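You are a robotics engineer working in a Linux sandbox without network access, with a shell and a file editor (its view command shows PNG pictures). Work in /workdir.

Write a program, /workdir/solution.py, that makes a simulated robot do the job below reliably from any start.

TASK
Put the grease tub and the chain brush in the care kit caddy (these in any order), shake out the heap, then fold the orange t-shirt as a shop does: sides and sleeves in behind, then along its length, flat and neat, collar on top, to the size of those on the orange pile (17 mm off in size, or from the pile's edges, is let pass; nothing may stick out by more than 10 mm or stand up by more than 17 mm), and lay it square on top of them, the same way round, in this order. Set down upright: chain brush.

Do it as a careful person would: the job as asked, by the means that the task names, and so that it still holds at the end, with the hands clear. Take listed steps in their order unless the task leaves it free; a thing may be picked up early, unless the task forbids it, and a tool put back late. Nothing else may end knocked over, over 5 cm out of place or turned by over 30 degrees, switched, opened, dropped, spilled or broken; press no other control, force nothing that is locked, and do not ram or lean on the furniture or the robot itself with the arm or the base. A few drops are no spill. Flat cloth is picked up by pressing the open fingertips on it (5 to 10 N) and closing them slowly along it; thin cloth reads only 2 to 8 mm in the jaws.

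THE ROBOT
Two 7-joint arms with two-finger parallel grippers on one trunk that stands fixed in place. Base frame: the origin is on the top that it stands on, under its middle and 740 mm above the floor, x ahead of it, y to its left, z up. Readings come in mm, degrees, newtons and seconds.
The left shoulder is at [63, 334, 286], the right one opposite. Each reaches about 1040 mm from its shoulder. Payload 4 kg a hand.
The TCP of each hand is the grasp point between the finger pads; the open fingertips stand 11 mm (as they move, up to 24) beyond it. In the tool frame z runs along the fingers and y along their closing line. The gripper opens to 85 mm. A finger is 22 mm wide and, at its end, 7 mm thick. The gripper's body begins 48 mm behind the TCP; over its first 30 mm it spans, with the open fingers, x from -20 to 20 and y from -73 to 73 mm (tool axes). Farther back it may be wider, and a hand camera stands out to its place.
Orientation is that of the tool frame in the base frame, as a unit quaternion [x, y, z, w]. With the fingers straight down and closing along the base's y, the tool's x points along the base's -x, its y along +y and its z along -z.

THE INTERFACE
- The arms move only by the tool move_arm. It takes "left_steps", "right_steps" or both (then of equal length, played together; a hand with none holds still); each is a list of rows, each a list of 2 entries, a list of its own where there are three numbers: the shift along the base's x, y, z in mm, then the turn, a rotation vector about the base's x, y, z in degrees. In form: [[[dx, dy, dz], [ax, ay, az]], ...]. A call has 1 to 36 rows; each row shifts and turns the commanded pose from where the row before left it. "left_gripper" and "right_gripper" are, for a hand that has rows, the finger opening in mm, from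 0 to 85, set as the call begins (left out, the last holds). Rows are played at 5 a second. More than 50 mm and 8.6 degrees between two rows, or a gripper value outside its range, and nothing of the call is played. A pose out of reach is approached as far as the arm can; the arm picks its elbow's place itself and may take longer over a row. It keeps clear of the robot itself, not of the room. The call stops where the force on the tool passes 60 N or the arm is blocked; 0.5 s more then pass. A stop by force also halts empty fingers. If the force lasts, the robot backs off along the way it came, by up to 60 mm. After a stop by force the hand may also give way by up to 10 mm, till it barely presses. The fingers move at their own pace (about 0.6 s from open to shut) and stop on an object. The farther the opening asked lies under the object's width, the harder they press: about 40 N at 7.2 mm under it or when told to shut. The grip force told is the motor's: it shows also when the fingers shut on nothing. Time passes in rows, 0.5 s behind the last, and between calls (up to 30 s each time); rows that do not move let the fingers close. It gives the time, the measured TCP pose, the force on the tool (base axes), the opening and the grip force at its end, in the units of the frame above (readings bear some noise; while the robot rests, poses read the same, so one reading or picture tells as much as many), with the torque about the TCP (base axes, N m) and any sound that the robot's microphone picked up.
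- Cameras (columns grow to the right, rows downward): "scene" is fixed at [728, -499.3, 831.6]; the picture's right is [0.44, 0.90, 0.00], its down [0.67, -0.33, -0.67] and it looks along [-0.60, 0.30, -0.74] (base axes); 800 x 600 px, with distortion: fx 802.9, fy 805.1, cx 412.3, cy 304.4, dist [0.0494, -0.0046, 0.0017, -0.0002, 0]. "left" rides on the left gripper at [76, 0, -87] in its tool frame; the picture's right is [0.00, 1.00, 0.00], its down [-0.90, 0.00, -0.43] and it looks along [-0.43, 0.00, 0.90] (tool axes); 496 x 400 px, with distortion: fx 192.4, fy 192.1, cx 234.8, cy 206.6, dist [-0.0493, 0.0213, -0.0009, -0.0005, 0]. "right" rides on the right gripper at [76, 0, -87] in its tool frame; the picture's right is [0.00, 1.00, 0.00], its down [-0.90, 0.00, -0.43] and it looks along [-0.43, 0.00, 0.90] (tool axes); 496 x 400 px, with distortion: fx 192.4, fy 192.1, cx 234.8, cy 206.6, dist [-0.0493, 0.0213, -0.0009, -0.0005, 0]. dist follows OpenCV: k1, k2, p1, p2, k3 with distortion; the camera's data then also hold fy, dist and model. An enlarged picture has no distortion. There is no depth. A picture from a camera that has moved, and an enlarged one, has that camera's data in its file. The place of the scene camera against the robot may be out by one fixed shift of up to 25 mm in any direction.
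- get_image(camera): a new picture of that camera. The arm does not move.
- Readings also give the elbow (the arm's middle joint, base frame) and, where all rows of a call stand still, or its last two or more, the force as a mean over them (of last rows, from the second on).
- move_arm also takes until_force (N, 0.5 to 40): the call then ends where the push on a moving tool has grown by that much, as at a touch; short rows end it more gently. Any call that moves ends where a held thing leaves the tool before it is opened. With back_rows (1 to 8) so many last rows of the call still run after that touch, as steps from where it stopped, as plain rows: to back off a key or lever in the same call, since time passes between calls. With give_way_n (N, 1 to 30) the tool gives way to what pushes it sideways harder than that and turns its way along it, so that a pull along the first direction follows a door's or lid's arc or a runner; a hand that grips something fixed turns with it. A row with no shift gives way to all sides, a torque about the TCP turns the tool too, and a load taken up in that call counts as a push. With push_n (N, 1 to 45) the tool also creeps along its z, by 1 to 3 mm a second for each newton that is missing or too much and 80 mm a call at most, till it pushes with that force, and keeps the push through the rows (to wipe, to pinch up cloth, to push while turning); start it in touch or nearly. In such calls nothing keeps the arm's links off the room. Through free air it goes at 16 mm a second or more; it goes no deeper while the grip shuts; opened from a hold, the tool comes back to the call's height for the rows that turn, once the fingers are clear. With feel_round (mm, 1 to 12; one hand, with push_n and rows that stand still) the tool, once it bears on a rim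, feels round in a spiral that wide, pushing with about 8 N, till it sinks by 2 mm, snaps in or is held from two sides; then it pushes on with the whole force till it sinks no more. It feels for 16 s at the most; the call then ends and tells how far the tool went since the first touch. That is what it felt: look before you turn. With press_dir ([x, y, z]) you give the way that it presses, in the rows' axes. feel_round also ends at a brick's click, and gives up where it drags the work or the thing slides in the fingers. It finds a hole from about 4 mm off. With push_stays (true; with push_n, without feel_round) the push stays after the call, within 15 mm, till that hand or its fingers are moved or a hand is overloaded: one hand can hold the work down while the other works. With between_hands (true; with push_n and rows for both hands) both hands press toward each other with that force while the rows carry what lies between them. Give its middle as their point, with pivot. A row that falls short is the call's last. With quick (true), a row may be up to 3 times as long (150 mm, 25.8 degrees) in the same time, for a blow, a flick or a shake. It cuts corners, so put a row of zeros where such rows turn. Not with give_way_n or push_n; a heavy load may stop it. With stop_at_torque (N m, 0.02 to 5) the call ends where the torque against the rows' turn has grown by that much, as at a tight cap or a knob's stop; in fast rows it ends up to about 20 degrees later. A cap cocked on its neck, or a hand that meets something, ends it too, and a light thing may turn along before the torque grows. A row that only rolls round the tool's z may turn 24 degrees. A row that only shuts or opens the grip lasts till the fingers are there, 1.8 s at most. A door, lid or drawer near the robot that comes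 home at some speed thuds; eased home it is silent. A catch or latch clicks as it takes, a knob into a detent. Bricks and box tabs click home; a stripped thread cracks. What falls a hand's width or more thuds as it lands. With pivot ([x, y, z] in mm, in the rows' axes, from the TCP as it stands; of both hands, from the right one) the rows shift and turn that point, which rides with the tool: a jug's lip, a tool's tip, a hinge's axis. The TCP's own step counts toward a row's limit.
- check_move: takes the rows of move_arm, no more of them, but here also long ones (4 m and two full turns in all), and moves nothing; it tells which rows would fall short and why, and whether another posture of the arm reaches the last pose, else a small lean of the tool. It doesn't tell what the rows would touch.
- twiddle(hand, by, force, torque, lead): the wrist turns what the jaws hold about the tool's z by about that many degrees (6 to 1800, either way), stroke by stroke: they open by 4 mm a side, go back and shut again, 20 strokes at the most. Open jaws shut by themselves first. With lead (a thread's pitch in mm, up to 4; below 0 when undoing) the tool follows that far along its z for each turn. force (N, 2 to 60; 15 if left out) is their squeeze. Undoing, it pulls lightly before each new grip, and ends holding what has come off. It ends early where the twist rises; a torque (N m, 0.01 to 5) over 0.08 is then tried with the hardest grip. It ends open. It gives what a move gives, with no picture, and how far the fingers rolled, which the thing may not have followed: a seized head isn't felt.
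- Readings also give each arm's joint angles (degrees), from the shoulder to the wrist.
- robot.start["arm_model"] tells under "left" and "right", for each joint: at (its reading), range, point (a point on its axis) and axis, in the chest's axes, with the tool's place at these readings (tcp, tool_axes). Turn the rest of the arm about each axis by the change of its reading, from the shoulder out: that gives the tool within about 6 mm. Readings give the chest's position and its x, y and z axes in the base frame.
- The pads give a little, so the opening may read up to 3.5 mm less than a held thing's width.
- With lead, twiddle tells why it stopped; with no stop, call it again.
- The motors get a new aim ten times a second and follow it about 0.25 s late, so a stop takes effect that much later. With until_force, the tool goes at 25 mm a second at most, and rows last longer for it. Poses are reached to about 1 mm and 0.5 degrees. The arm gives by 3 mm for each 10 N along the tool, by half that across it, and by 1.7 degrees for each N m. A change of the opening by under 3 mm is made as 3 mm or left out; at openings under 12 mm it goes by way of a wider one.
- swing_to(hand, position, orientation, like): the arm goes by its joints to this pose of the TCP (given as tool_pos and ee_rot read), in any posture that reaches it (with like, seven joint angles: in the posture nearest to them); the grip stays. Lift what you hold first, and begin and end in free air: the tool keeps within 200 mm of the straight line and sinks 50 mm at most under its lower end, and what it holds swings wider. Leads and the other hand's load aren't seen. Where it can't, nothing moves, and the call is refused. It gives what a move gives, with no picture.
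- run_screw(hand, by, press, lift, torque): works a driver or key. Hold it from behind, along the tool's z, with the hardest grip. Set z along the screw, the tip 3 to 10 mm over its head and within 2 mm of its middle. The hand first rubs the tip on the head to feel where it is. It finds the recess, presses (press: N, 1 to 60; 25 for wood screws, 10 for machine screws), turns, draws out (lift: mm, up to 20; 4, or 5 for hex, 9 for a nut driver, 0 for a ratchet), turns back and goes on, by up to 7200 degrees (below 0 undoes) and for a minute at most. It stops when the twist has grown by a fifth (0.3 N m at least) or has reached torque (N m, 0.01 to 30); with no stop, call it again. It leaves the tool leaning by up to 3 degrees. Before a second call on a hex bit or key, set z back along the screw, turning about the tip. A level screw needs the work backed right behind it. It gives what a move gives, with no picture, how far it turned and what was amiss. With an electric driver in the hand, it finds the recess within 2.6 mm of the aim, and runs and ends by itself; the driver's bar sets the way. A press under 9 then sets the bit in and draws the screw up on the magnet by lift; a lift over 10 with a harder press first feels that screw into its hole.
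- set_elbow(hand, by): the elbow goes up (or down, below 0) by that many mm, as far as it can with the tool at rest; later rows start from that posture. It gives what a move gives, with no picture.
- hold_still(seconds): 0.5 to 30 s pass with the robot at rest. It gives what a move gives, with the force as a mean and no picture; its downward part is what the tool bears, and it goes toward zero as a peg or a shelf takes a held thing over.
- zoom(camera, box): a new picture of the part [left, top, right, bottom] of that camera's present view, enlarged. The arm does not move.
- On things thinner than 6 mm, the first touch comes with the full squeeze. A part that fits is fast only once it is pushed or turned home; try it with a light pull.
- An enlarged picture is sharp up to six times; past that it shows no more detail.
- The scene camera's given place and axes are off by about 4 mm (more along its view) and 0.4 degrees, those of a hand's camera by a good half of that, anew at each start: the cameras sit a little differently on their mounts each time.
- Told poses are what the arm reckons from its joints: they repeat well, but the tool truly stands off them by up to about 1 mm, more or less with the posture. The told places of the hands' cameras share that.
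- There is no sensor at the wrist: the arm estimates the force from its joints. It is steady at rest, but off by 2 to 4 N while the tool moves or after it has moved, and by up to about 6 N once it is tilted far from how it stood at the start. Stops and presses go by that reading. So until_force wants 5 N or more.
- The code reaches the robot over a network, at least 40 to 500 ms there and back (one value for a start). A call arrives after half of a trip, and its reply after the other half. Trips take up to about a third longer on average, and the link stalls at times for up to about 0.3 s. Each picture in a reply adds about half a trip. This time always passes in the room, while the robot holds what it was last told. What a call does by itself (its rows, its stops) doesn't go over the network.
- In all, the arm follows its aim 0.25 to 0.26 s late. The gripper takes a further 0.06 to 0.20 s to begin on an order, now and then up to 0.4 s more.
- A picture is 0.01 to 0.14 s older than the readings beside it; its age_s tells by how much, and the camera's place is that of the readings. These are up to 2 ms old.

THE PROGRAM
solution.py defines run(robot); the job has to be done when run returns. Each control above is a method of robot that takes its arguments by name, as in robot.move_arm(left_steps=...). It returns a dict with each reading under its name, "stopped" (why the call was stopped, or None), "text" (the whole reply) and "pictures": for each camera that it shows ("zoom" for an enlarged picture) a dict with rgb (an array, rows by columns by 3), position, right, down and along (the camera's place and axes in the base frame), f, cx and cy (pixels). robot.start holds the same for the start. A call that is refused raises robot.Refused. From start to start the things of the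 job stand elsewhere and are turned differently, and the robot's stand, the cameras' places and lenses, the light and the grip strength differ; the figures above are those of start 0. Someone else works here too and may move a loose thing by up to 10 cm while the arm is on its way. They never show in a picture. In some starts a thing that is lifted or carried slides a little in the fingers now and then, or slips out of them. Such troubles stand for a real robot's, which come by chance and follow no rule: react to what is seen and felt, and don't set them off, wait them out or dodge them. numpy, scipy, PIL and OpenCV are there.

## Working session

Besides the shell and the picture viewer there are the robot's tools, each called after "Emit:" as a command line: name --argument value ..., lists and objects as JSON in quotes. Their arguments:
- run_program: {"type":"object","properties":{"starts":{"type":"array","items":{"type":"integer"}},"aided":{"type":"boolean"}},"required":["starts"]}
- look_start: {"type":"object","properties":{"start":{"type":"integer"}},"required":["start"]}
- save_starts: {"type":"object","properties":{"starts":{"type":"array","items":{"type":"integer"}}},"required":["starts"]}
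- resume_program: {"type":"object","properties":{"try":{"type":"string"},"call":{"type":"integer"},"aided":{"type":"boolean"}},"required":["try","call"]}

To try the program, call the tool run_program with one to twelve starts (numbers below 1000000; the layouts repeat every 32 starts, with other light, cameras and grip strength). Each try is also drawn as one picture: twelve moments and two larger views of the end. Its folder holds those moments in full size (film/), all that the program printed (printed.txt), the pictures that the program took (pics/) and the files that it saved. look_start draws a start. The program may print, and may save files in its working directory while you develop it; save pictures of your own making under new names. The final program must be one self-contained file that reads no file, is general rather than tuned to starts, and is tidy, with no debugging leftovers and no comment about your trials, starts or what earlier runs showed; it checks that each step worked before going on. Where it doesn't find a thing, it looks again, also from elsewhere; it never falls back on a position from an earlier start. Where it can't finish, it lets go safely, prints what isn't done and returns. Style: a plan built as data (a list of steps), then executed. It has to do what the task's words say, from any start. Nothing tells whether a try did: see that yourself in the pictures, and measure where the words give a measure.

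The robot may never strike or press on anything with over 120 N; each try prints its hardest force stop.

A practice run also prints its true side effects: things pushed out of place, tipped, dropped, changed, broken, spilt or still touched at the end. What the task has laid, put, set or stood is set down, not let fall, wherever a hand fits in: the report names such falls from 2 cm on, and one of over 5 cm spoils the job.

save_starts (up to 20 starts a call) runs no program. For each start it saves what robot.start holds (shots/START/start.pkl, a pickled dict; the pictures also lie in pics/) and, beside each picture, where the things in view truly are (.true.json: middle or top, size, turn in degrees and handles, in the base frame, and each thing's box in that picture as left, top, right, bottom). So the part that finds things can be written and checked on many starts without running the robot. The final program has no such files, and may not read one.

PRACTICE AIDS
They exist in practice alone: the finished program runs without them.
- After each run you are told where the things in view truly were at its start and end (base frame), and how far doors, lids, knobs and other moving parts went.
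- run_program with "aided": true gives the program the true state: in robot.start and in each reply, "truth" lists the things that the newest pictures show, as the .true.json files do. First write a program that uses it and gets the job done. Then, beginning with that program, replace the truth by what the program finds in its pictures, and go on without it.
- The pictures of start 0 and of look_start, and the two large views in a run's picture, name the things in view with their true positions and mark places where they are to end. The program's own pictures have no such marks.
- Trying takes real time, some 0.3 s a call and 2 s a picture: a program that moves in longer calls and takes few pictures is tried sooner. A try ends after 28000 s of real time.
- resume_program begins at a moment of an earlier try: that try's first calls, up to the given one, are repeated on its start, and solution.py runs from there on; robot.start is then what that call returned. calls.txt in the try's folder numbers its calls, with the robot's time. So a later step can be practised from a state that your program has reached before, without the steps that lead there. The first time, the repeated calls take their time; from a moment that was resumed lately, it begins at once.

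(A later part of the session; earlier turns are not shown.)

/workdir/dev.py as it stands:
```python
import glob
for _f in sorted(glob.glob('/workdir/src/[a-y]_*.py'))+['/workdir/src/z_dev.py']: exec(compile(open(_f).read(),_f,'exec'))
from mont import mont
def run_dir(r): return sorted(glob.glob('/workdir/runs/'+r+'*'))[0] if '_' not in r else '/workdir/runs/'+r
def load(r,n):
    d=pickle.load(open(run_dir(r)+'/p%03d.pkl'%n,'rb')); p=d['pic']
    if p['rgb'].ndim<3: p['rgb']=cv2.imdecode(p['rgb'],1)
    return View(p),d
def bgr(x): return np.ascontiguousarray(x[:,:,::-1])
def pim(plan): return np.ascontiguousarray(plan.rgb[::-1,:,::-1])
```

```bash
cd /workdir && cat src/c_vision.py src/e_shirt.py src/g_spread.py
```

```text
# ---------------------------------------------------------------------------------------------
# Pictures
# ---------------------------------------------------------------------------------------------
class View:
    """A picture with its camera, in the bench frame."""

    def __init__(self, picture):
        self.rgb = np.ascontiguousarray(picture["rgb"])
        self.eye = BENCH.T @ picture["position"]
        self.axes = np.array([picture["right"], picture["down"], picture["along"]]) @ BENCH
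        self.matrix = np.array([[picture["f"], 0, picture["cx"]],
                                [0, picture.get("fy", picture["f"]), picture["cy"]], [0, 0, 1.0]])
        self.dist = np.zeros(5) if picture.get("dist") is None else np.array(picture["dist"], float)

    def project(self, points):
        local = (np.asarray(points, float) - self.eye) @ self.axes.T
        depth = np.maximum(local[..., 2], 1e-3)
        x, y = np.clip(local[..., 0] / depth, -3, 3), np.clip(local[..., 1] / depth, -3, 3)
        k1, k2, p1, p2, k3 = self.dist
        r2 = x * x + y * y
        gain = 1 + np.minimum(r2, 3) * (k1 + np.minimum(r2, 3) * (k2 + np.minimum(r2, 3) * k3))
        x, y = (x * gain + 2 * p1 * x * y + p2 * (r2 + 2 * x * x),
                y * gain + p1 * (r2 + 2 * y * y) + 2 * p2 * x * y)
        return np.stack([x, y], -1) * np.diag(self.matrix)[:2] + self.matrix[:2, 2]

    def rays(self, pixels):
        flat = cv2.undistortPoints(np.asarray(pixels, float).reshape(-1, 1, 2), self.matrix, self.dist)[:, 0]
        return np.column_stack([flat, np.ones(len(flat))]) @ self.axes

    def on_level(self, pixels, z):
        rays = self.rays(pixels)
        return (self.eye + rays * ((z - self.eye[2]) / np.minimum(rays[:, 2:], -1e-3)))[:, :2]

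    def box_round(self, points, border=6):
        pixels = self.project(points)
        size = self.rgb.shape[1::-1]
        return [*np.clip(pixels.min(0) - border, 0, size), *np.clip(pixels.max(0) + border, 0, size)]

    def plan(self, low, high, z, scale=1.0):
        return Plan(self, low, high, z, scale)


class Plan:
    """A picture laid onto the level z, seen from above: columns along u, rows along v."""

    def __init__(self, view, low, high, z, scale):
        self.low, self.scale, self.eye, self.z = np.array(low, float), scale, view.eye, z
        u, v = np.meshgrid(np.arange(low[0], high[0], scale), np.arange(low[1], high[1], scale))
        pixels = view.project(np.stack([u, v, np.full_like(u, z)], -1)).astype(np.float32)
        self.grid = np.stack([u, v], -1)
        self.rgb = cv2.remap(view.rgb, pixels[..., 0], pixels[..., 1], cv2.INTER_LINEAR)
        self.seen = np.all((pixels > 1) & (pixels < np.array(view.rgb.shape[1::-1]) - 2), -1)

    def place(self, pixels):
        return self.low + np.asarray(pixels, float) * self.scale

    def sample(self, image, points, order=1):
        index = (np.asarray(points) - self.low) / self.scale
        return ndimage.map_coordinates(image, [index[..., 1], index[..., 0]], order=order, mode="nearest")


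def disc(radius):
    size = 2 * int(round(radius)) + 1
    return cv2.getStructuringElement(cv2.MORPH_ELLIPSE, (size, size))


def opened(mask, radius):
    return cv2.morphologyEx(mask.astype(np.uint8), cv2.MORPH_OPEN, disc(radius)) > 0


def closed(mask, radius):
    return cv2.morphologyEx(mask.astype(np.uint8), cv2.MORPH_CLOSE, disc(radius)) > 0


def closed_grey(image, radius):
    return cv2.morphologyEx(image, cv2.MORPH_CLOSE, disc(radius))


def grown(mask, radius):
    return cv2.dilate(mask.astype(np.uint8), disc(radius)) > 0


def blobs(mask, least):
    """The connected parts of a mask with at least so many pixels, the largest first."""
    count, labels, stats, _ = cv2.connectedComponentsWithStats(mask.astype(np.uint8))
    order = 1 + np.argsort(-stats[1:, cv2.CC_STAT_AREA])
    return [labels == k for k in order if stats[k, cv2.CC_STAT_AREA] >= least]


def warm_hue(rgb):
    """Hue from red (0) to yellow (1), saturation and redness of each pixel."""
    r, g, b = cv2.split(cv2.GaussianBlur(rgb, (0, 0), 0.8).astype(np.float32))
    return (g - b) / np.maximum(r - b, 1), (r - b) / np.maximum(r, 1), r


def orange(rgb):
    hue, saturation, red = warm_hue(rgb)
    return (hue < 0.46) & (hue > 0.05) & (saturation > 0.5) & (red > 38)


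def cloth_mask(plan):
    """The largest orange patch of a plan, its print included."""
    parts = blobs(opened(orange(plan.rgb) & plan.seen, 1), 400 / plan.scale ** 2)
    if not parts:
        raise Trouble("the shirt is not in view")
    return ndimage.binary_fill_holes(closed(parts[0], 3 / plan.scale))


def cloth_tip(plan, mask, direction, sharp=0.0):
    """The corner that reaches farthest in a direction, and the way it points.
    sharp favours pointed corners over round folds."""
    mask = opened(mask, 1.5 / plan.scale)
    points = plan.grid[mask]
    score = points @ unit(direction)
    if sharp:
        score += sharp * plan.scale * ndimage.distance_transform_edt(~opened(mask, 22 / plan.scale))[mask]
    tip = points[score > score.max() - 2].mean(0)
    for _ in range(2):
        near = points[norm(points - tip) < 28]
        outward = unit(tip - near.mean(0))
        reach = near @ outward
        tip = near[reach > reach.max() - 1].mean(0)
    return tip, outward


def lowest_hanging(view, xy, top):
    """The height of the lower end of the cloth that hangs from the place xy."""
    rows, columns = np.nonzero(opened(orange(view.rgb), 1))
    if len(rows) < 50:
        raise Trouble("no shirt hangs from the hand")
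    rays = view.rays(np.column_stack([columns, rows]))
    reach = (rays[:, :2] @ (xy - view.eye[:2])) / np.sum(rays[:, :2] ** 2, 1)
    points = view.eye + rays * reach[:, None]
    near = (reach > 0) & (norm(points[:, :2] - xy) < 110) & (points[:, 2] < top)
    if near.sum() < 50:
        raise Trouble("no shirt hangs from the hand")
    return np.sort(points[near, 2])[5]


def relief(views, points, levels, window=7):
    """The height at each of a grid of places: the level at which the views agree best."""
    def grain(view, z):
        pixels = view.project(np.dstack([points, np.full(points.shape[:2], z)])).astype(np.float32)
        grey = np.log(cv2.remap(view.rgb, pixels[..., 0], pixels[..., 1], cv2.INTER_LINEAR).sum(2) + 30.0)
        detail = ndimage.gaussian_filter(grey, 0.8) - ndimage.gaussian_filter(grey, 3.5)
        return detail / np.sqrt(ndimage.gaussian_filter(detail ** 2, window / 2) + 1e-6)

    scores = []
    for z in levels:
        first, *others = [grain(view, z) for view in views]
        scores.append(ndimage.gaussian_filter(first * sum(others), window))
    scores = ndimage.gaussian_filter1d(scores, 1, axis=0)
    return ndimage.median_filter(np.asarray(levels)[np.argmax(scores, 0)], 7)


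# ---------------------------------------------------------------------------------------------
# The shirt's own frame: x across it, y from the hem to the collar, the origin at the collar's top
# ---------------------------------------------------------------------------------------------
HALF_BODY, BODY_LENGTH, NECK_HALF = 157.0, 440.0, 55.0


class Frame:
    """A place and a direction on the bench."""

    def __init__(self, origin, angle):
        self.origin, self.angle = np.array(origin, float), angle
        self.along = toward(angle)
        self.across = left_of(self.along)

    def place(self, x, y):
        return self.origin + np.multiply.outer(x, self.across) + np.multiply.outer(y, self.along)

    def own(self, points):
        return (np.asarray(points) - self.origin) @ np.column_stack([self.across, self.along])


def depth_map(plan, mask):
    """How far each place lies inside a patch (mm), below zero outside it."""
    inside, outside = ndimage.distance_transform_edt(mask), ndimage.distance_transform_edt(~mask)
    return ndimage.gaussian_filter(np.where(mask, inside - 0.5, 0.5 - outside), 1) * plan.scale


def fit_outline(plan, mask, outline, guess):
    """The frame in which the points of an outline lie best on the patch's edge, and how far off each is."""
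    depth = depth_map(plan, mask)

    def misfit(p):
        return plan.sample(depth, Frame(p[:2], p[2]).place(*outline.T))

    p = [*guess.origin, guess.angle]
    for scale in (15, 4):
        p = least_squares(misfit, p, loss="cauchy", f_scale=scale, x_scale=[1, 1, 0.3], diff_step=1e-3).x
    return Frame(p[:2], p[2]), misfit(p)


def both_sides(*lines):
    half = np.vstack([np.linspace(a, b, int(norm(np.subtract(b, a)) / 10) + 2) for a, b in lines])
    return np.vstack([half, half * [-1, 1]])


SPREAD = both_sides([(HALF_BODY, -395), (HALF_BODY, -215)], [(NECK_HALF + 15, -13), (130, -38)], [(0, -6), (30, -4)])
FOLDED = both_sides([(89, -190), (89, -35)], [(0, -217), (65, -216)], [(66, -13), (82, -22)], [(0, -13), (25, -11)])


# ---------------------------------------------------------------------------------------------
# From the heap to the flat shirt
# ---------------------------------------------------------------------------------------------
CLOTH_AREA = ((-90.0, -130.0), (520.0, WALL))
LAY_ANGLE, HEM_SPAN = -17.0, 292.0


def make_room(job):
    """Takes the left hand out of the right one's way."""
    job.arms.travel({"left": [[200, 300, 356, -90], [-50, 180, 306, -60]]}, grip=40)
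    job.arms.untwist("left")


def free_length(job):
    """How far along the wall the bench is clear of the care kit."""
    return min([centre[0] for centre, height in job.bottles if height > 50] + [job.caddy.origin[0] - CADDY_SIZE[0] / 2 - 20])


def find_heap(job):
    """A close look at the heap, from above."""
    arms = job.arms
    arms.things = kit_rods(job)
    arms.travel({"right": [330, 100, 376, 90]}, grip=40)
    arms.untwist("right")
    plan = arms.look("right").plan(*CLOTH_AREA, 20, 2)
    centre = plan.grid[cloth_mask(plan)].mean(0)
    arms.travel({"right": viewpoint(centre + [-20, 30], 360, 100)})
    plan = close_look(arms, "right", centre - 180, centre + 180)
    return plan, cloth_mask(plan)


def open_heap(job):
    """Lifts the heap by a sleeve and by a fold, and draws it out so that the other sleeve lies free."""
    arms = job.arms
    plan, mask = find_heap(job)
    centre = plan.grid[mask].mean(0)
    tip, tip_out = cloth_tip(plan, mask, toward(113), 3)
    fold, fold_out = cloth_tip(plan, mask, toward(heading(tip - centre) + 80))
    dev_draw("heap", plan, mask, [tip, fold]) #DEV
    tip, fold = tip - 11 * tip_out, fold - 15 * fold_out
    left_yaw = nearest_yaw("left", fold, heading(fold_out), 0)
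    right_yaw = nearest_yaw("right", tip, heading(tip_out), 90)
    arms.travel({"right": [centre[0] + 130, 250, 250, 100], "left": [*fold, 150, left_yaw]})
    take_edges(arms, {"left": (*fold, left_yaw)}, {"left": -fold_out}, 40)
    aside = fold + 10 * fold_out
    arms.travel({"left": [*aside, 12, left_yaw], "right": [*tip, 100, right_yaw]})
    take_edges(arms, {"right": (*tip, right_yaw)}, {"right": -tip_out}, 34)
    arms.travel({"left": [[*aside, 76, left_yaw], [max(centre[0] - 150, 20), 250, 236, 0], [60, 260, 476, 0], [60, 120, 476, 0]],
                 "right": [[*(tip + [10, -10]), 86, right_yaw], [centre[0] + 110, 290, 236, 45], [390, 260, 476, 0], [390, 120, 476, 0]]})
    arms.travel({"left": [[60, 150, 416, 0], [60, 380, 176, 0], [70, 385, 21, 0]],
                 "right": [[390, 150, 416, 0], [390, 380, 176, 0], [380, 380, 116, 0]]}, step=40)
    check_hold(arms, HANDS)
    arms.grip(["left"], 40)


def shake_by_sleeves(job):
    """Takes the other sleeve as well, shakes the shirt and lays it down with its hem to the wall."""
    arms = job.arms
    arms.travel({"left": [moved(arms.aim["left"][:4], (-5, -10), 105), viewpoint((140, 150), 330, -60)]})
    plan = close_look(arms, "left", (0, 20), (330, 330))
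    mask = cloth_mask(plan)
    tip, out = cloth_tip(plan, mask, (-0.2, -1), 1)
    dev_draw("apex", plan, mask, [tip, tip - 15 * out]) #DEV
    spot = tip - 14 * out
    yaw = nearest_yaw("left", spot, heading(out), 60)
    arms.travel({"left": [*spot, 150, yaw]})
    take_edges(arms, {"left": (*spot, yaw)}, {"left": -out}, 40)
    arms.travel({"left": [[*spot, 146, yaw], [-30, 290, 406, 0]], "right": [[400, 350, 226, 0], [440, 290, 406, 0]]})
    shake(arms, toward(90))
    way = [(355, 376), (350, 345), (290, 300), (180, 186)]
    arms.travel({"left": [[-30, v, z, 0] for v, z in way] + [[-10, 195, 15, 0]],
                 "right": [[440, v, z, 0] for v, z in way] + [[min(free_length(job), 410), 205, 15, 0]]}, step=40)
    check_hold(arms, HANDS)
    arms.grip(HANDS, 40)


def shake_by_hem(job):
    """Takes the hem's corners and shakes the shirt out."""
    arms = job.arms
    arms.travel({"left": [moved(arms.aim["left"][:4], up=120), viewpoint((200, 320), 380, -90)],
                 "right": [moved(arms.aim["right"][:4], up=140), [440, 150, 200, 100]]})
    plan = close_look(arms, "left", (-30, 200), (450, WALL))
    mask = cloth_mask(plan)
    corners = {hand: cloth_tip(plan, mask, (0.6 * side, 1), 1)[0] for hand, side in zip(HANDS, (-1, 1))}
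    dev_draw("hem", plan, mask, list(corners.values())) #DEV
    log("hem span", norm(corners["right"] - corners["left"])) #DEV
    along = unit(corners["right"] - corners["left"])
    spots = {hand: (*(corners[hand] + side * 12 * along - left_of(along)), heading(along) + turn)
             for hand, side, turn in (("left", 1, 0), ("right", -1, 180))}
    arms.travel({hand: [u, v, 130, yaw] for hand, (u, v, yaw) in spots.items()})
    arms.untwist("right")
    take_edges(arms, spots, {hand: -left_of(along) for hand in HANDS})
    middle, yaws = min(190, free_length(job) - 215), (0, 180)
    arms.travel(in_turn(pair((middle, 340), 0, HEM_SPAN - 7, 150, yaws), pair((middle, 300), 0, HEM_SPAN, 480, yaws)))
    shake(arms, toward(90))
    check_hold(arms, HANDS)


def lay_face_down(job):
    """Lays the hanging shirt along the bench, collar first."""
    arms = job.arms
    line = Frame((np.interp(free_length(job), [353, 403, 503], [-42, -15, 60]), 243), LAY_ANGLE)

    def hands(centre, z, turn=LAY_ANGLE - 90):
        return pair(centre, turn, HEM_SPAN, z, (turn, turn + 180))

    arms.travel(in_turn(hands((200, 230), 480, -20), hands((200, 230), 480, -40), hands((200, 220), 480, -60),
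                        hands((215, 210), 480, -80), hands((250, 190), 480, -95), hands(line.place(0, 350), 470)))
    arms.travel(in_turn(hands(line.place(0, 410), 450), hands(line.place(0, 410), 425)), step=15)
    arms.travel(in_turn(*[hands(line.place(x, y), z) for x, y, z in ((0, 300, 360), (15, 140, 225), (10, 30, 80), (0, -12, 6))]), step=45)
    check_hold(arms, HANDS)
    arms.grip(HANDS, 40)
    job.shirt = Frame(line.place(0, BODY_LENGTH - 25), LAY_ANGLE)
    plan, mask = survey(job)
    job.shirt, misfit = fit_outline(plan, mask, SPREAD, job.shirt)
    log("frame", job.shirt.origin.round(), round(job.shirt.angle, 1), "misfit", np.percentile(np.abs(misfit), [50, 80, 95]).round(1)) #DEV


def survey(job, y=-220, height=520, z=6.0):
    """Takes both hands away from the shirt and looks at it from above."""
    arms = job.arms
    arms.travel({"left": [moved(arms.aim["left"][:4], up=100), viewpoint(job.shirt.place(0, y) - [0, 25], height, -90)],
                 "right": [moved(arms.aim["right"][:4], up=130), [450, -40, 260, 20]]})
    for hand in HANDS:
        arms.untwist(hand, 25)
    plan = close_look(arms, "left", np.add(CLOTH_AREA[0], [-60, 0]), CLOTH_AREA[1], z)
    job.sight = plan, cloth_mask(plan)
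    return job.sight
```

```bash
cd /workdir && cat src/f_kit.py src/y_plan.py src/z_dev.py build.sh mkstate.py; ls
```

```text
# ---------------------------------------------------------------------------------------------
# Finding the care kit
# ---------------------------------------------------------------------------------------------
CADDY_SIZE, CADDY_RIM, TRAY_OFFSET, TRAY_HALF, TRAY_FLOOR = (180.0, 268.0), 22.0, -44.0, 85.0, 4.0
BENCH_EDGE = -250.0


def balanced(plan):
    """The plan's colours as shares of the bench top's grey."""
    rgb = cv2.GaussianBlur(plan.rgb, (0, 0), 0.8).astype(np.float32) + 1
    plain = rgb[plan.seen & (rgb.min(2) > 0.7 * rgb.max(2)) & (rgb[..., 1] < 1.09 * rgb.mean(2))]
    level = plain.sum(1)
    low, high = np.percentile(level, [70, 92])
    return rgb / np.median(plain[(level >= low) & (level <= high)], 0)


def seen_at(plan, image, offset):
    """What each place of a plan finds in an image, so far away from itself."""
    shift = np.column_stack([np.eye(2), -np.asarray(offset) / plan.scale])
    return cv2.warpAffine(image, shift, image.shape[::-1], borderMode=cv2.BORDER_REPLICATE)


def summit(plan, score):
    peak = plan.grid.reshape(-1, 2)[np.argmax(score)]
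    return plan.grid[(score >= 0.9 * score.max()) & (norm(plan.grid - peak) < 8)].mean(0)


def boxes(plan, mask, least):
    """Middle, direction of the long side, width and length of each patch."""
    for part in blobs(mask & plan.seen & (plan.grid[..., 1] > BENCH_EDGE), least):
        centre, (a, b), angle = cv2.minAreaRect(plan.grid[part].astype(np.float32))
        yield Frame(centre, (angle + 90 * (b > a)) % 180), min(a, b), max(a, b), part


def best_box(plan, mask, size, tolerance):
    found = [(np.hypot(width - size[0], length - size[1]), frame)
             for frame, width, length, _ in boxes(plan, mask, 0.4 * size[0] * size[1])]
    misfit, frame = min(found, key=lambda item: item[0], default=(np.inf, None))
    return frame if misfit < tolerance else None


def find_caddy(view, low, high):
    """The caddy: a box of its size that is darker than the bench on all four sides."""
    plan = view.plan(low, high, CADDY_RIM, 2)
    grey = np.log(cv2.GaussianBlur(plan.rgb, (0, 0), 0.7).max(2) + 10.0).astype(np.float32)
    best, found = 0.08, None
    for angle in range(60, 121, 3):
        sides = []
        for turn, reach, length in ((0, *CADDY_SIZE[::-1]), (90, *CADDY_SIZE), (180, *CADDY_SIZE[::-1]), (270, *CADDY_SIZE)):
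            out = toward(angle + turn)
            step = np.clip(seen_at(plan, grey, 6 * out) - seen_at(plan, grey, -4 * out), -0.2, 0.5)
            sides.append(np.mean([seen_at(plan, step, reach / 2 * out + share * length * left_of(out))
                                  for share in np.linspace(-0.45, 0.45, 10)], 0))
        score = (np.min(sides, 0) + np.mean(sides, 0)) / 2 * (np.min(sides, 0) > 0.04)
        if score.max() > best:
            best, found = score.max(), Frame(summit(plan, score), angle)
    log("caddy", round(best, 2)) #DEV
    return found


def find_brush(view, low, high, z=35.0):
    """The brush's wooden back."""
    plan = view.plan(low, high, z)
    colour = balanced(plan)
    r, g, b = cv2.split(colour)
    hue = (g - b) / np.maximum(r - b, 0.01)
    wood = opened((r - b > 0.22 * r) & (r > 0.35) & (hue > 0.3) & (hue < 0.74), 3)
    for part in blobs(wood, 500):
        wood[part] = r[part] > 0.82 * np.percentile(r[part], 70)
    return best_box(plan, opened(wood, 2), (20, 60), 16)


def find_tub(view, low, high, z=38.0):
    """The tub's lid: a round white patch that is brighter than all round it."""
    plan = view.plan(low, high, z)
    colour = balanced(plan)
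    white = cv2.GaussianBlur(closed_grey(colour.min(2), 3), (0, 0), 0.8)
    steps = [np.clip(seen_at(plan, white, 17 * toward(angle)) - seen_at(plan, white, 23.5 * toward(angle)), -0.1, 0.25)
             for angle in range(0, 360, 15)]
    roundness = (np.mean(steps, 0) + np.percentile(steps, 25, axis=0)) / 2
    lettered = cv2.blur(np.clip(colour[..., 0] - colour[..., 1:].max(2), 0, 0.15), (21, 21)) > 0.004
    score = roundness * (1 + lettered) * (cv2.erode(white, disc(14)) > 0.8) * plan.seen * (plan.grid[..., 1] > BENCH_EDGE)
    DEV["tub"] = (score.max(), score[norm(plan.grid - summit(plan, score)) > 25].max()) #DEV
    return Frame(summit(plan, score), 90) if score.max() > 0.15 else None


def find_bottles(view, low, high):
    """Middles and heights of the green and blue bottles and their caps."""
    plan = view.plan(low, high, 20)
    r, g, b = cv2.split(balanced(plan))
    strong = np.maximum(g, b)
    vivid = opened((strong - r > 0.5 * strong) & (strong - r > 0.17) | (strong - r > 0.24), 2)
    for _, width, length, part in boxes(plan, closed(vivid, 3), 80):
        if length < 90:
            tall = width > 25
            seen = view.project([*plan.grid[part].mean(0), plan.z])
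            yield view.on_level(seen, 58 if tall else 18)[0], 98 if tall else 20


# ---------------------------------------------------------------------------------------------
# Putting things in the caddy
# ---------------------------------------------------------------------------------------------
KIT_AREA = ((220.0, BENCH_EDGE), (780.0, 200.0))
TUB = {"name": "grease tub", "find": find_tub, "size": (40, 40, 38), "turns": range(0, 360, 15), "spot": (-30, 35)}
BRUSH = {"name": "chain brush", "find": find_brush, "size": (20, 60, 36), "turns": (0, 180), "spot": (25, -30)}


def bottle_rods(centre, height):
    if height < 50:
        return [upright_rod(centre, height, 9)]
    return [upright_rod(centre, 0.7 * height, 17), upright_rod(centre, height, 6)]


def caddy_rods(caddy):
    corners = caddy.place(np.array([-1, 1, 1, -1, -1]) * (CADDY_SIZE[0] / 2 - 4), np.array([-1, -1, 1, 1, -1]) * (CADDY_SIZE[1] / 2 - 4))
    return [[*a, CADDY_RIM - 5, *b, CADDY_RIM - 5, 5] for a, b in zip(corners, corners[1:])]


def thing_rods(thing, frame):
    width, length, height = thing["size"]
    ends = frame.place(0, np.array([-1, 1]) * (length - width + 1) / 2)
    return [[*ends[0], z, *ends[1], z, width / 2 + 2] for z in (width / 2, height - width / 3)]


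def look_over_kit(job):
    """Finds the caddy, the bottles and the things that belong in the caddy."""
    arms = job.arms
    for centre, height, yaw in (((490, -40), 470, 90), ((540, -60), 430, 60), ((450, -20), 500, 110)):
        arms.travel({"right": [moved(arms.aim["right"][:4], up=max(150 - arms.aim["right"][2], 0)), viewpoint(centre, height, yaw)]})
        arms.untwist("right")
        view = close_view(arms, "right", *KIT_AREA, CADDY_RIM)
        caddy = find_caddy(view, *KIT_AREA)
        bottles = list(find_bottles(view, *KIT_AREA))
        places = {thing["name"]: thing["find"](view, *KIT_AREA) for thing in (TUB, BRUSH)}
        if caddy and all(places.values()):
            job.caddy, job.bottles, job.places = caddy, bottles, places
            return
    raise Trouble("the caddy, the tub or the brush is not in view")


def kit_rods(job, but=None):
    rods = caddy_rods(job.caddy) + [rod for bottle in job.bottles for rod in bottle_rods(*bottle)]
    return np.array(rods + [rod for thing in (TUB, BRUSH) if thing is not but for rod in thing_rods(thing, job.places[thing["name"]])])


def in_tray(job, frame):
    return np.all(np.abs(job.caddy.own(frame.origin) - [0, TRAY_OFFSET]) < TRAY_HALF - 15)


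def backed_off(q, by):
    """The pose drawn back along the fingers."""
    back = np.array(q, float)
    back[..., :3] -= by * tool_axes(q)[..., 2]
    return back


def choose_grasp(arms, thing, frame, opening):
    """The clearest way to take a standing thing by its sides."""
    yaws = [in_range("right", frame.origin, frame.angle + turn) for turn in thing["turns"]]
    poses = np.vstack([with_leans([*frame.origin, z, yaw]) for yaw in yaws for z in (12, 18, 24)])
    sideways = np.abs(np.sum(poses[:, 4:] * left_of(toward(poses[:, 3])).T, 1))
    cost = sum(arms.strain("right", backed_off(poses, by), opening, 0, arms.other_arm("right")) for by in (0, 30)) / 2
    cost += 3 * sideways + 0.8 * poses[:, 2] + 0.04 * np.abs(poses[:, 3] - arms.aim["right"][3])
    return poses[np.argmin(cost)]


def hover_over(job, thing, opening):
    """Brings the open hand over a thing, until a last look shows it still in place. Gives the grasp."""
    arms, frame = job.arms, job.places[thing["name"]]
    for _ in range(4):
        grasp = choose_grasp(arms, thing, frame, opening)
        hover = backed_off(grasp, 80)
        above = backed_off(grasp, 170)
        arms.travel({"right": [[*arms.aim["right"][:3], above[3]], moved(above[:4], up=60)]}, grip=opening)
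        arms.go({"right": above})
        arms.untwist("right")
        arms.go({"right": hover})
        area = frame.origin - 130, frame.origin + 130
        seen = thing["find"](arms.look("right"), *area)
        log("hover", thing["name"], grasp.round(), seen and (seen.origin - frame.origin).round(1)) #DEV
        if seen is None:
            raise Trouble("the %s is no longer where it was seen" % thing["name"])
        shift, turn = seen.origin - frame.origin, wrap(2 * (seen.angle - frame.angle)) / 2
        if norm(shift) < 9 and abs(turn) < 10:
            return moved(grasp, shift)
        frame = seen
    raise Trouble("the %s does not stay in place" % thing["name"])


def carrying_height(job, thing, start, end):
    """How high a thing has to be lifted to pass over all that stands on its way."""
    way = np.linspace(start, end, 30)
    tops = [rod[5] + rod[6] for rod in kit_rods(job, thing)
            if norm(way[:, None] - np.linspace(rod[:2], rod[3:5], 20)).min() < rod[6] + thing["size"][1] / 2 + 4]
    return max(tops + [CADDY_RIM]) + 12


def stow(job, thing):
    """Stands a thing in the caddy's tray, and looks whether it is there."""
    arms, width = job.arms, thing["size"][0]
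    if in_tray(job, job.places[thing["name"]]):
        return
    arms.things = kit_rods(job, thing)
    opening = width + 20
    grasp = hover_over(job, thing, opening)
    if arms.go({"right": [backed_off(grasp, 45), grasp]}, step=5, until_force=7):
        raise Trouble("the fingers met something on their way to the %s" % thing["name"])
    arms.grip(["right"], width - 7, rows=3)
    if abs(arms.gap("right") - width) > 5:
        raise Trouble("the %s is not in the jaws" % thing["name"])
    spot = job.caddy.place(thing["spot"][0], thing["spot"][1] + TRAY_OFFSET)
    lifted = moved(grasp, up=carrying_height(job, thing, grasp[:2], spot))
    over = moved(lifted, spot - grasp[:2])
    arms.go({"right": [lifted, lifted, over, over]}, step=35)
    arms.go({"right": moved(grasp, spot - grasp[:2], TRAY_FLOOR - 4)}, step=5, until_force=7)
    arms.grip(["right"], opening)
    arms.go({"right": backed_off(arms.aim["right"], 110)})
    look_over_kit(job)
    if not in_tray(job, job.places[thing["name"]]):
        raise Trouble("the %s is not in the caddy" % thing["name"])


# ---------------------------------------------------------------------------------------------
# The plan
# ---------------------------------------------------------------------------------------------
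PLAN = [
    ("make room", make_room, ()),
    ("find the care kit", look_over_kit, ()),
    ("put the grease tub in the caddy", stow, (TUB,)),
    ("put the chain brush in the caddy", stow, (BRUSH,)),
    ("open the heap", open_heap, ()),
    ("shake the shirt by its sleeves", shake_by_sleeves, ()),
    ("shake the shirt by its hem", shake_by_hem, ()),
    ("lay the shirt face down", lay_face_down, ()),
    ("fold the first side in", fold_side, (-1,)),
    ("fold the second side in", fold_side, (1,)),
    ("fold the shirt along its length", fold_length, ()),
    ("find the pile", find_pile, ()),
    ("lift the folded shirt", take_shoulders, ()),
    ("lay the shirt on the pile", lay_on_pile, ()),
    ("pat the shirt flat", pat_down, ()),
]


class Job:
    """What is known about the bench."""

    def __init__(self, robot):
        self.arms = Arms(robot)
        self.caddy, self.bottles, self.places = None, [], {}
        self.shirt, self.sight, self.pile = None, None, None
        self.hem, self.held = None, None


def run(robot):
    job = Job(robot)
    for name, action, arguments in PLAN:
        for attempt in range(3):
            log("==", name, "call", DEV.get("calls", 0), "pic", DEV["n"]) #DEV
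            dev_save(job, name) #DEV
            try:
                action(job, *arguments)
                break
            except Trouble as trouble:
                print("TROUBLE", name, trouble)
                log("TROUBLE", trouble) #DEV
                if action is not stow:
                    return
                job.arms.grip(["right"], arguments[0]["size"][0] + 20)
                job.arms.go({"right": backed_off(job.arms.aim["right"], 80)})
                look_over_kit(job)


import pickle, time, builtins
def log(*a):
    with open("log.txt", "a") as f: builtins.print(*a, file=f)
DEV = {"n": 0, "t": time.time(), "truth": None}
def dev_shirt(reply):
    for t in reply.get("truth") or []:
        if t["name"] == "orange t-shirt":
            DEV["truth"] = t
            return t
def dev_corners():
    t = DEV["truth"]
    return np.array([BENCH.T @ c for c in t["own_corners"] + [t["neck"]]])
def trace_move(arms, chains, first, reply, before, options):
    for line in reply["text"].split("\n"):
        if not line.startswith(("left_", "right_", "time_s", "chest", "left joints", "right joints", "stopped in row 1 (", "stops so")):
            log("   >", line[:200])
    n = len(next(iter(chains.values()))[first:first + 37])
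    full = {h: chains[h][first:first + 37] if h in chains else np.tile(arms.aim[h], (n, 1)) for h in HANDS}
    sw = {h: np.linspace(arms.chain[h].swivel(before[h]), arms.chain[h].swivel(arms.joints(h)), n) for h in HANDS}
    DEV["calls"] = DEV.get("calls", 0) + 1
    for h in chains:
        c = full[h]
        cl = clearances(h, c, arms.gap(h), sw[h], arms.things, arm_balls(other(h), full[other(h)], arms.gap(other(h)), sw[other(h)])[0])
        tight = {k: (int(v.min()), int(v.argmin())) for k, v in cl.items() if v.min() < 10}
        q = arms.measured(h)
        log("#%d %s %2d r%3.0f t%.1f" % (DEV["calls"], h[0], len(c) - 1, time.time() - DEV["t"], reply["time_s"]), np.round(q).astype(int).tolist(),
              "e%.1f" % norm(q[:3] - arms.aim[h][:3]), "F", np.round(arms.force(h)).astype(int).tolist(), "gap", arms.gap(h),
              options or "", "sw%d" % sw[h][-1], "q", " ".join("%d" % j for j in arms.joints(h)), ("TIGHT %s" % tight) if tight else "")
    DEV["t"] = time.time()
def trace_picture(arms, camera, box, reply):
    DEV["n"] += 1
    DEV["calls"] = DEV.get("calls", 0) + 1
    t = dev_shirt(reply)
    log("#%d pic" % DEV["calls"], DEV["n"], camera, "zoom" if box is not None else "", *([np.round(dev_corners()).astype(int).tolist(), "open", t["lies_open"], "top", t["top_z"]] if t else []))
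    p = dict(reply["pictures"][camera if box is None else "zoom"])
    p["rgb"] = cv2.imencode(".png", p["rgb"])[1]
    pickle.dump({"pic": p, "truth": reply.get("truth"), "aim": arms.aim, "camera": camera}, open("p%03d.pkl" % DEV["n"], "wb"))
    DEV["t"] = time.time()
def dev_draw(name, plan, mask=None, points=(), lines=()):
    im = np.ascontiguousarray(plan.rgb[:, :, ::-1])
    if mask is not None:
        cv2.drawContours(im, cv2.findContours(mask.astype(np.uint8), cv2.RETR_LIST, cv2.CHAIN_APPROX_NONE)[0], -1, (255, 255, 0), 1)
    px = lambda p: np.round((np.asarray(p)[..., :2] - plan.low) / plan.scale).astype(np.int32)
    for l in lines:
        cv2.polylines(im, [px(l)], True, (255, 0, 0), 1)
    for p in points:
        cv2.circle(im, tuple(px(p).tolist()), 4, (0, 255, 0), -1)
    cv2.imwrite("d%03d_%s.jpg" % (DEV["n"], name), im[::-1])

def dev_thing(robot, name, key="centre"):
    for t in robot.start.get("truth") or []:
        if t["name"] == name and key in t:
            return BENCH.T @ t[key]
def dev_variant(robot, n):
    return int(abs(robot.start["left_tool_pos"][0] + robot.start["right_tool_pos"][1]) * 10) % n

def dev_save(job, name):
    fr = lambda f: None if f is None else (f.origin.round(1).tolist(), round(float(f.angle), 2))
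    state = {"name": name, "call": DEV.get("calls", 0), "time": job.arms.reading["time_s"], "caddy": fr(job.caddy), "bottles": [(c.round().tolist(), h) for c, h in job.bottles],
             "places": {k: fr(f) for k, f in job.places.items()}, "shirt": fr(job.shirt), "pile": fr(job.pile), "hem": job.hem, "held": job.held and [float(x) for x in job.held],
             "aim": {h: q.round(2).tolist() for h, q in job.arms.aim.items()}}
    with open("states.txt", "a") as f: builtins.print(repr(state), file=f)
def dev_job(robot, run='', name=''):
    dev_resume(robot)
    job = Job(robot)
    st = min([s for s in DEV_STATES if run in s['run'] and name in s['name']], key=lambda s: sum(norm(np.array(s["aim"][h][:3]) - job.arms.aim[h][:3]) for h in HANDS) + abs(s.get("time", robot.start["time_s"]) - robot.start["time_s"]) * 100)
    fr = lambda f: None if f is None else Frame(*f)
    job.caddy, job.shirt, job.pile = fr(st["caddy"]), fr(st["shirt"]), fr(st["pile"])
    job.hem, job.held = st.get("hem"), st.get("held")
    job.bottles = [(np.array(c), h) for c, h in st["bottles"]]
    job.places = {k: fr(f) for k, f in st["places"].items()}
    job.arms.things = kit_rods(job)
    DEV["calls"] = st["call"]; DEV["start"] = st["run"]
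    log("resumed", st["run"], st["name"], st["call"], robot.start["time_s"])
    return job
def dev_resume(robot, arms=None):
    if "arm_model" not in robot.start:
        robot.start["arm_model"] = DEV_MODEL
DEV_MODEL = {'left': {'at': [46.39, 37.13, 1.99, 43.58, -1.21, 99.3, 134.96], 'range': [[-175.0, 175.0], [-126.0, 126.0], [-175.0, 175.0], [2.0, 145.0], [-175.0, 175.0], [-117.0, 117.0], [-175.0, 175.0]], 'point': [[60.0, 330.0, -128.3], [63.9, 333.7, 0.0], [156.1, 246.2, 167.8], [239.2, 149.7, 335.4], [380.1, -0.3, 369.0], [453.9, -74.3, 386.1], [453.8, -74.5, 218.6]], 'axis': [[0.0, 0.0, -1.0], [0.7241, 0.6897, 0.0], [0.4163, -0.4371, 0.7973], [0.7046, 0.7093, 0.0209], [0.6977, -0.6978, 0.1618], [0.7071, 0.7071, 0.0001], [0.0001, 0.0, -1.0]], 'slides': [False, False, False, False, False, False, False], 'tcp': [453.8, -74.5, 76.6], 'tool_axes': [[-1.0, -0.0006, -0.0001], [-0.0006, 1.0, 0.0], [0.0001, 0.0, -1.0]]}, 'right': {'at': [-13.77, 17.53, 31.51, 77.56, -9.08, 87.4, -135.48], 'range': [[-175.0, 175.0], [-126.0, 126.0], [-175.0, 175.0], [2.0, 145.0], [-175.0, 175.0], [-117.0, 117.0], [-175.0, 175.0]], 'point': [[60.0, -330.0, -128.3], [58.7, -335.2, 0.0], [118.7, -356.5, 200.6], [184.7, -367.0, 400.3], [337.6, -508.4, 389.8], [413.2, -582.5, 385.0], [413.3, -582.3, 217.6]], 'axis': [[0.0, 0.0, 1.0], [0.238, 0.9713, 0.0], [-0.2925, 0.0717, -0.9536], [0.6869, 0.7095, -0.1574], [-0.7126, 0.7001, 0.0453], [0.7008, 0.7134, 0.0003], [-0.0002, -0.0002, 1.0]], 'slides': [False, False, False, False, False, False, False], 'tcp': [413.4, -582.3, 75.5], 'tool_axes': [[-1.0, -0.0005, -0.0002], [-0.0005, 1.0, 0.0002], [0.0002, 0.0002, -1.0]]}}


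def shots(arms, down=200, half=130):
    q = (arms.aim["left"] + arms.aim["right"]) / 2
    arms.look("scene", arms.look("scene").box_round([[q[0] + a, q[1] + b, z] for a in (-half, half) for b in (-half, half) for z in (max(q[2] - down, 0), q[2] + 20)]))


#!/bin/bash
cd /workdir; cat src/[a-y]_*.py src/z_dev.py "$@" > solution.py; python3 -c "import ast;ast.parse(open('solution.py').read())"; date
import sys,glob
S=[]
for r in sys.argv[1:]:
    for d in glob.glob('runs/'+r+('' if 'start' in r else '_*')):
        T={int(l.split()[0]):float(l.split()[1]) for l in open(d+'/calls.txt') if l[0].isdigit()}
        for l in open(d+'/states.txt'):
            s=eval(l); s['run']=d[5:]
            if s['call'] in T and s['caddy']: s.setdefault('time',T[s['call']]); S.append(s)
open('states_.py','w').write('\nDEV_STATES = '+repr(S)+'\n')
big.py
build.sh
col.py
dev.py
ex.py
ex10.py
ex11.py
ex12.py
ex13.py
ex14.py
ex15.py
ex16.py
ex17.py
ex18.py
ex19.py
ex2.py
ex20.py
ex21.py
ex22.py
ex23.py
ex24.py
ex25.py
ex3.py
ex4.py
ex5.py
ex6.py
ex7.py
ex8.py
ex9.py
exB_old.py
ex_open.py
ex_unfold.py
exc.py
exlib.py
fake.py
fakeB.py
fr.py
frs.py
geo.py
go.sh
hang.py
hm.py
hm2.py
ik.py
jumps.py
lib.py
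lib0.py
log.txt
look.sh
mkstate.py
mont.py
old_h_fold.py
old_i_pile_A.py
old_i_pile_H.py
own.py
pics
pics.py
piles.pkl
piles.py
piles2.py
piles_true.py
pilev.py
pin.py
plus.py
post.py
runs
shots
show.py
solution.py
src
st.py
stages.py
start0
states_.py
t1.py
t2.py
t3.py
t4.py
t5.py
t6.py
t7.py
t8.py
t9.py
tops.py
two.sh
v
```

```bash
cd /workdir && cat st.py pin.py fakeB.py; ls runs | tail -14; ls runs/053_start4; python3 st.py 053 0.55 acdef 4 14 1 16
```

```text
"st.py RUN scale which [starts] : the shirt before the named steps (in its own frame), and reliefs on the pile"
from dev import *
import sys,re
run_,sc,which=sys.argv[1],float(sys.argv[2]),sys.argv[3]
dirs=[d for d in sorted(glob.glob('runs/%s_start*'%run_),key=lambda d:int(d.split('start')[1])) if len(sys.argv)<5 or d.split('start')[1] in sys.argv[4:]]
def flat(v,F,x0,x1,y0,y1,z):
    X,Y=np.meshgrid(np.arange(x1,x0,-sc),np.arange(y1,y0,-sc)); P=F.place(X,Y)
    if np.ndim(z): z=cv2.resize(z,X.shape[::-1])
    px=v.project(np.dstack([P,z+0*X])).astype(np.float32); im=cv2.GaussianBlur(v.rgb,(0,0),0.4*sc); im=bgr(cv2.remap(im,px[...,0],px[...,1],cv2.INTER_LINEAR))
    m=orange(im[:,:,::-1]); g=200/max(np.median(im[...,2][m]) if m.any() else 200,60)
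    return np.clip(im*g,0,255).astype(np.uint8),(lambda x,y:(int((x1-x)/sc),int((y1-y)/sc)))
def truth(r,n,f):
    for m in range(n,0,-1):
        ts=[t for t in load(r,m)[1]['truth'] or [] if f(t)]
        if ts: return max(ts,key=lambda t:t['centre'][2])
rows=[]
for d in dirs:
    r=d[5:]; L=open(d+'/log.txt').read(); S=[eval(l.replace('np.float64','')) for l in open(d+'/states.txt')]
    pics={m[0]:int(m[1]) for m in re.findall(r'== (.*) call \d+ pic (\d+)',L)}; st={s['name']:s for s in S}
    ims=[]
    for key,name,box,z,k in (('a','fold the first side in',(-270,270,-470,30),6,0),('b','fold the second side in',(-130,270,-470,30),8,0),('c','fold the shirt along its length',(-130,130,-470,30),10,0),('d','lift the folded shirt',(-130,130,-270,30),16,2)):
        if key in which and name in pics and pics[name]+k:
            im,px=flat(load(r,pics[name]+k)[0],Frame(*st[name]['shirt']),*box,z)
            cv2.rectangle(im,px(92,-2),px(-92,-224),(255,255,0),1); ims.append(im)
    P=[int(x) for x in re.findall(r'^PILE (\d+)',L,re.M)]
    for n in ([P[0]] if P and 'e' in which else [])+([P[-1]] if len(P)>('e' in which) and 'f' in which else []):
        t=truth(r,n,lambda t:t['name'].startswith('folded')); F=Frame((BENCH.T@t['centre'])[:2],135+t['yaw']); vs=[load(r,n+k)[0] for k in (0,2,4)]
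        X,Y=np.meshgrid(np.arange(130,-130,-1.),np.arange(150,-150,-1.)); H=relief(vs,F.place(X,Y),np.arange(58,124,1.5)); Hs=ndimage.gaussian_filter(H,3)
        im,px=flat(vs[0],F,-130,130,-150,150,np.maximum(Hs,70)); m=ndimage.binary_fill_holes(closed(orange(im[:,:,::-1]),4)); inner=~grown(~m,8/sc); h=cv2.resize(H-62,m.shape[::-1])
        c=cv2.applyColorMap(np.clip(h*255/50,0,255).astype(np.uint8),cv2.COLORMAP_TURBO); c[~m]//=4
        s=truth(r,n+4,lambda t:t['name']=='orange t-shirt'); C=F.own(np.array([BENCH.T@c_ for c_ in s['corners']+[s['neck']]])[:,:2])
        print(r,n,'top',s['top_z']-62,'h50,95,99',np.percentile(h[inner],[50,95,99]).round(0),'corners+neck',C.round().astype(int).tolist())
        for i in (im,c): cv2.rectangle(i,px(94.5,114.5),px(-94.5,-114.5),(255,255,255),1); ims.append(i)
    if ims:
        h=max(i.shape[0] for i in ims); row=np.hstack([np.pad(i,((0,h-i.shape[0]),(0,2),(0,0))) for i in ims]); cv2.putText(row,r.split('start')[1],(3,16),0,0.6,(0,255,255),2); rows.append(row)
w=max(r.shape[1] for r in rows); h=max(r.shape[0] for r in rows); rows=[np.pad(r,((0,h+2-r.shape[0]),(0,w-r.shape[1]),(0,0))) for r in rows]
n=max(1,min(len(rows),1900//w)); rows+=[rows[0]*0]*(-len(rows)%n)
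cv2.imwrite('v/a.png',np.vstack([np.hstack(rows[i:i+n]) for i in range(0,len(rows),n)]))
from dev import *
import sys,re
ims=[]
for d in sorted(glob.glob('runs/%s_start*'%sys.argv[1]),key=lambda d:int(d.split('start')[1])):
    r=d[5:]; L=open(d+'/log.txt').read()
    if 'shoulders [' not in L: continue
    S={s['name']:s for s in [eval(l.replace('np.float64','')) for l in open(d+'/states.txt')]}
    n=int(re.findall(r'== lift the folded shirt call \d+ pic (\d+)',L)[0])+2; F=Frame(*S['lift the folded shirt']['shirt']); v,D=load(r,n)
    part=L[L.index('shoulders ['):]; part=part[:part.index('==')] if '==' in part else part
    rows=re.findall(r'#\d+ ([lr]) .*?t[\d.]+ (\[.*?\]) e.*? gap ([\d.]+)',part); sc=0.55
    X,Y=np.meshgrid(np.arange(125,-125,-sc),np.arange(10,-125,-sc)); px=v.project(np.dstack([F.place(X,Y),16+0*X])).astype(np.float32); im=bgr(cv2.remap(v.rgb,px[...,0],px[...,1],cv2.INTER_CUBIC))
    im=np.clip(im*(200/np.median(im[...,2][orange(im[:,:,::-1])])),0,255).astype(np.uint8); P=lambda x,y:(int((125-x)/sc),int((10-y)/sc)); txt=''
    for h in 'lr':
        low=[(eval(q),float(g)) for k,q,g in rows if k==h and eval(q)[2]<16]; q,g=low[0]; x,y=F.own(q[:2])
        for s in (1,-1): cv2.rectangle(im,P(x-11,y+s*g/2),P(x+11,y+s*(g/2+7)),(255,255,0),1)
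        x,y=F.own(low[-1][0][:2]); cv2.line(im,P(x-11,y),P(x+11,y),(0,255,0),1); txt=' %.1f>%s'%(low[-1][1],[g for k,q,g in rows if k==h][-1])+txt
    cv2.putText(im,r.split('start')[1]+txt,(3,236),0,0.6,(0,255,255),2); ims.append(im)
cv2.imwrite('v/a.png',mont(ims,4,1,['']*len(ims)))
src=open('/workdir/fake.py').read().split("if __name__")[0]; exec(src)
import sys,os
if os.path.exists('/workdir/exB.py'): exec(open('/workdir/exB.py').read())
for i,(u,v,a) in enumerate([(-208,-84,66),(-208,-84,113),(-208,34,66),(-208,34,113),(-376,-84,66),(-376,-84,113),(-376,34,66),(-376,34,113)]): PILES[100+i]=Frame(np.array([u,v])+113*toward(a),a)
for s,p in sorted(PILES.items()):
    if sys.argv[1:] and str(s) not in sys.argv[1:]: continue
    job=J(); M=Frame((140,215),163); st=hanging(M,154,260); job.shirt=M; job.held=(154,-63)
    job.arms=A=Fake({'left':[*st['left'],*(12*toward(73))],'right':[*st['right'],*(-3*toward(73))]},{'left':0,'right':-40}); job.pile=p; t=time.time(); L=[]
    lay_on_pile.__globals__['shots']=lambda A,*a: L.append([(A.aim[h][4:]@np.c_[p.across,p.along]).round().astype(int).tolist() for h in HANDS])
    A.grip=lambda hs,o,**k: A.g.update({h:o for h in hs}); lay_on_pile(job)
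    print(s,p.origin.round(),round(p.angle),A.calls,'%.0fs'%(time.time()-t),str(L).replace(' ',''),str({k:v for k,v in A.worst.items() if v[0]<6}).replace(' ',''))
051_start9
052_start9
053_start0
053_start1
053_start13
053_start14
053_start16
053_start18
053_start2
053_start20
053_start3
053_start4
053_start8
053_start9
calls.txt
d012_heap.jpg
d014_apex.jpg
d016_hem.jpg
film
film.png
log.txt
p001.pkl
p002.pkl
p003.pkl
p004.pkl
p005.pkl
p006.pkl
p007.pkl
p008.pkl
p009.pkl
p010.pkl
p011.pkl
p012.pkl
p013.pkl
p014.pkl
p015.pkl
p016.pkl
p017.pkl
p018.pkl
p019.pkl
p020.pkl
p021.pkl
p022.pkl
p023.pkl
p024.pkl
p025.pkl
p026.pkl
p027.pkl
p028.pkl
p029.pkl
p030.pkl
p031.pkl
p032.pkl
p033.pkl
p034.pkl
p035.pkl
p036.pkl
p037.pkl
p038.pkl
p039.pkl
p040.pkl
p041.pkl
pics
printed.txt
solution.py
states.txt
053_start4 31 top 46.0 h50,95,99 [29. 40. 42.] corners+neck [[-96, -114], [-89, 66], [92, 68], [95, -121], [-24, 86]]
053_start4 37 top 33.0 h50,95,99 [24. 30. 34.] corners+neck [[-96, -116], [-89, 76], [92, 68], [95, -121], [-21, 88]]
053_start14 33 top 55.0 h50,95,99 [40. 52. 53.] corners+neck [[-93, -84], [-86, 80], [79, 84], [81, -105], [-4, 92]]
053_start14 39 top 42.0 h50,95,99 [30. 38. 41.] corners+neck [[-92, -85], [-85, 79], [79, 85], [81, -109], [-2, 93]]
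```

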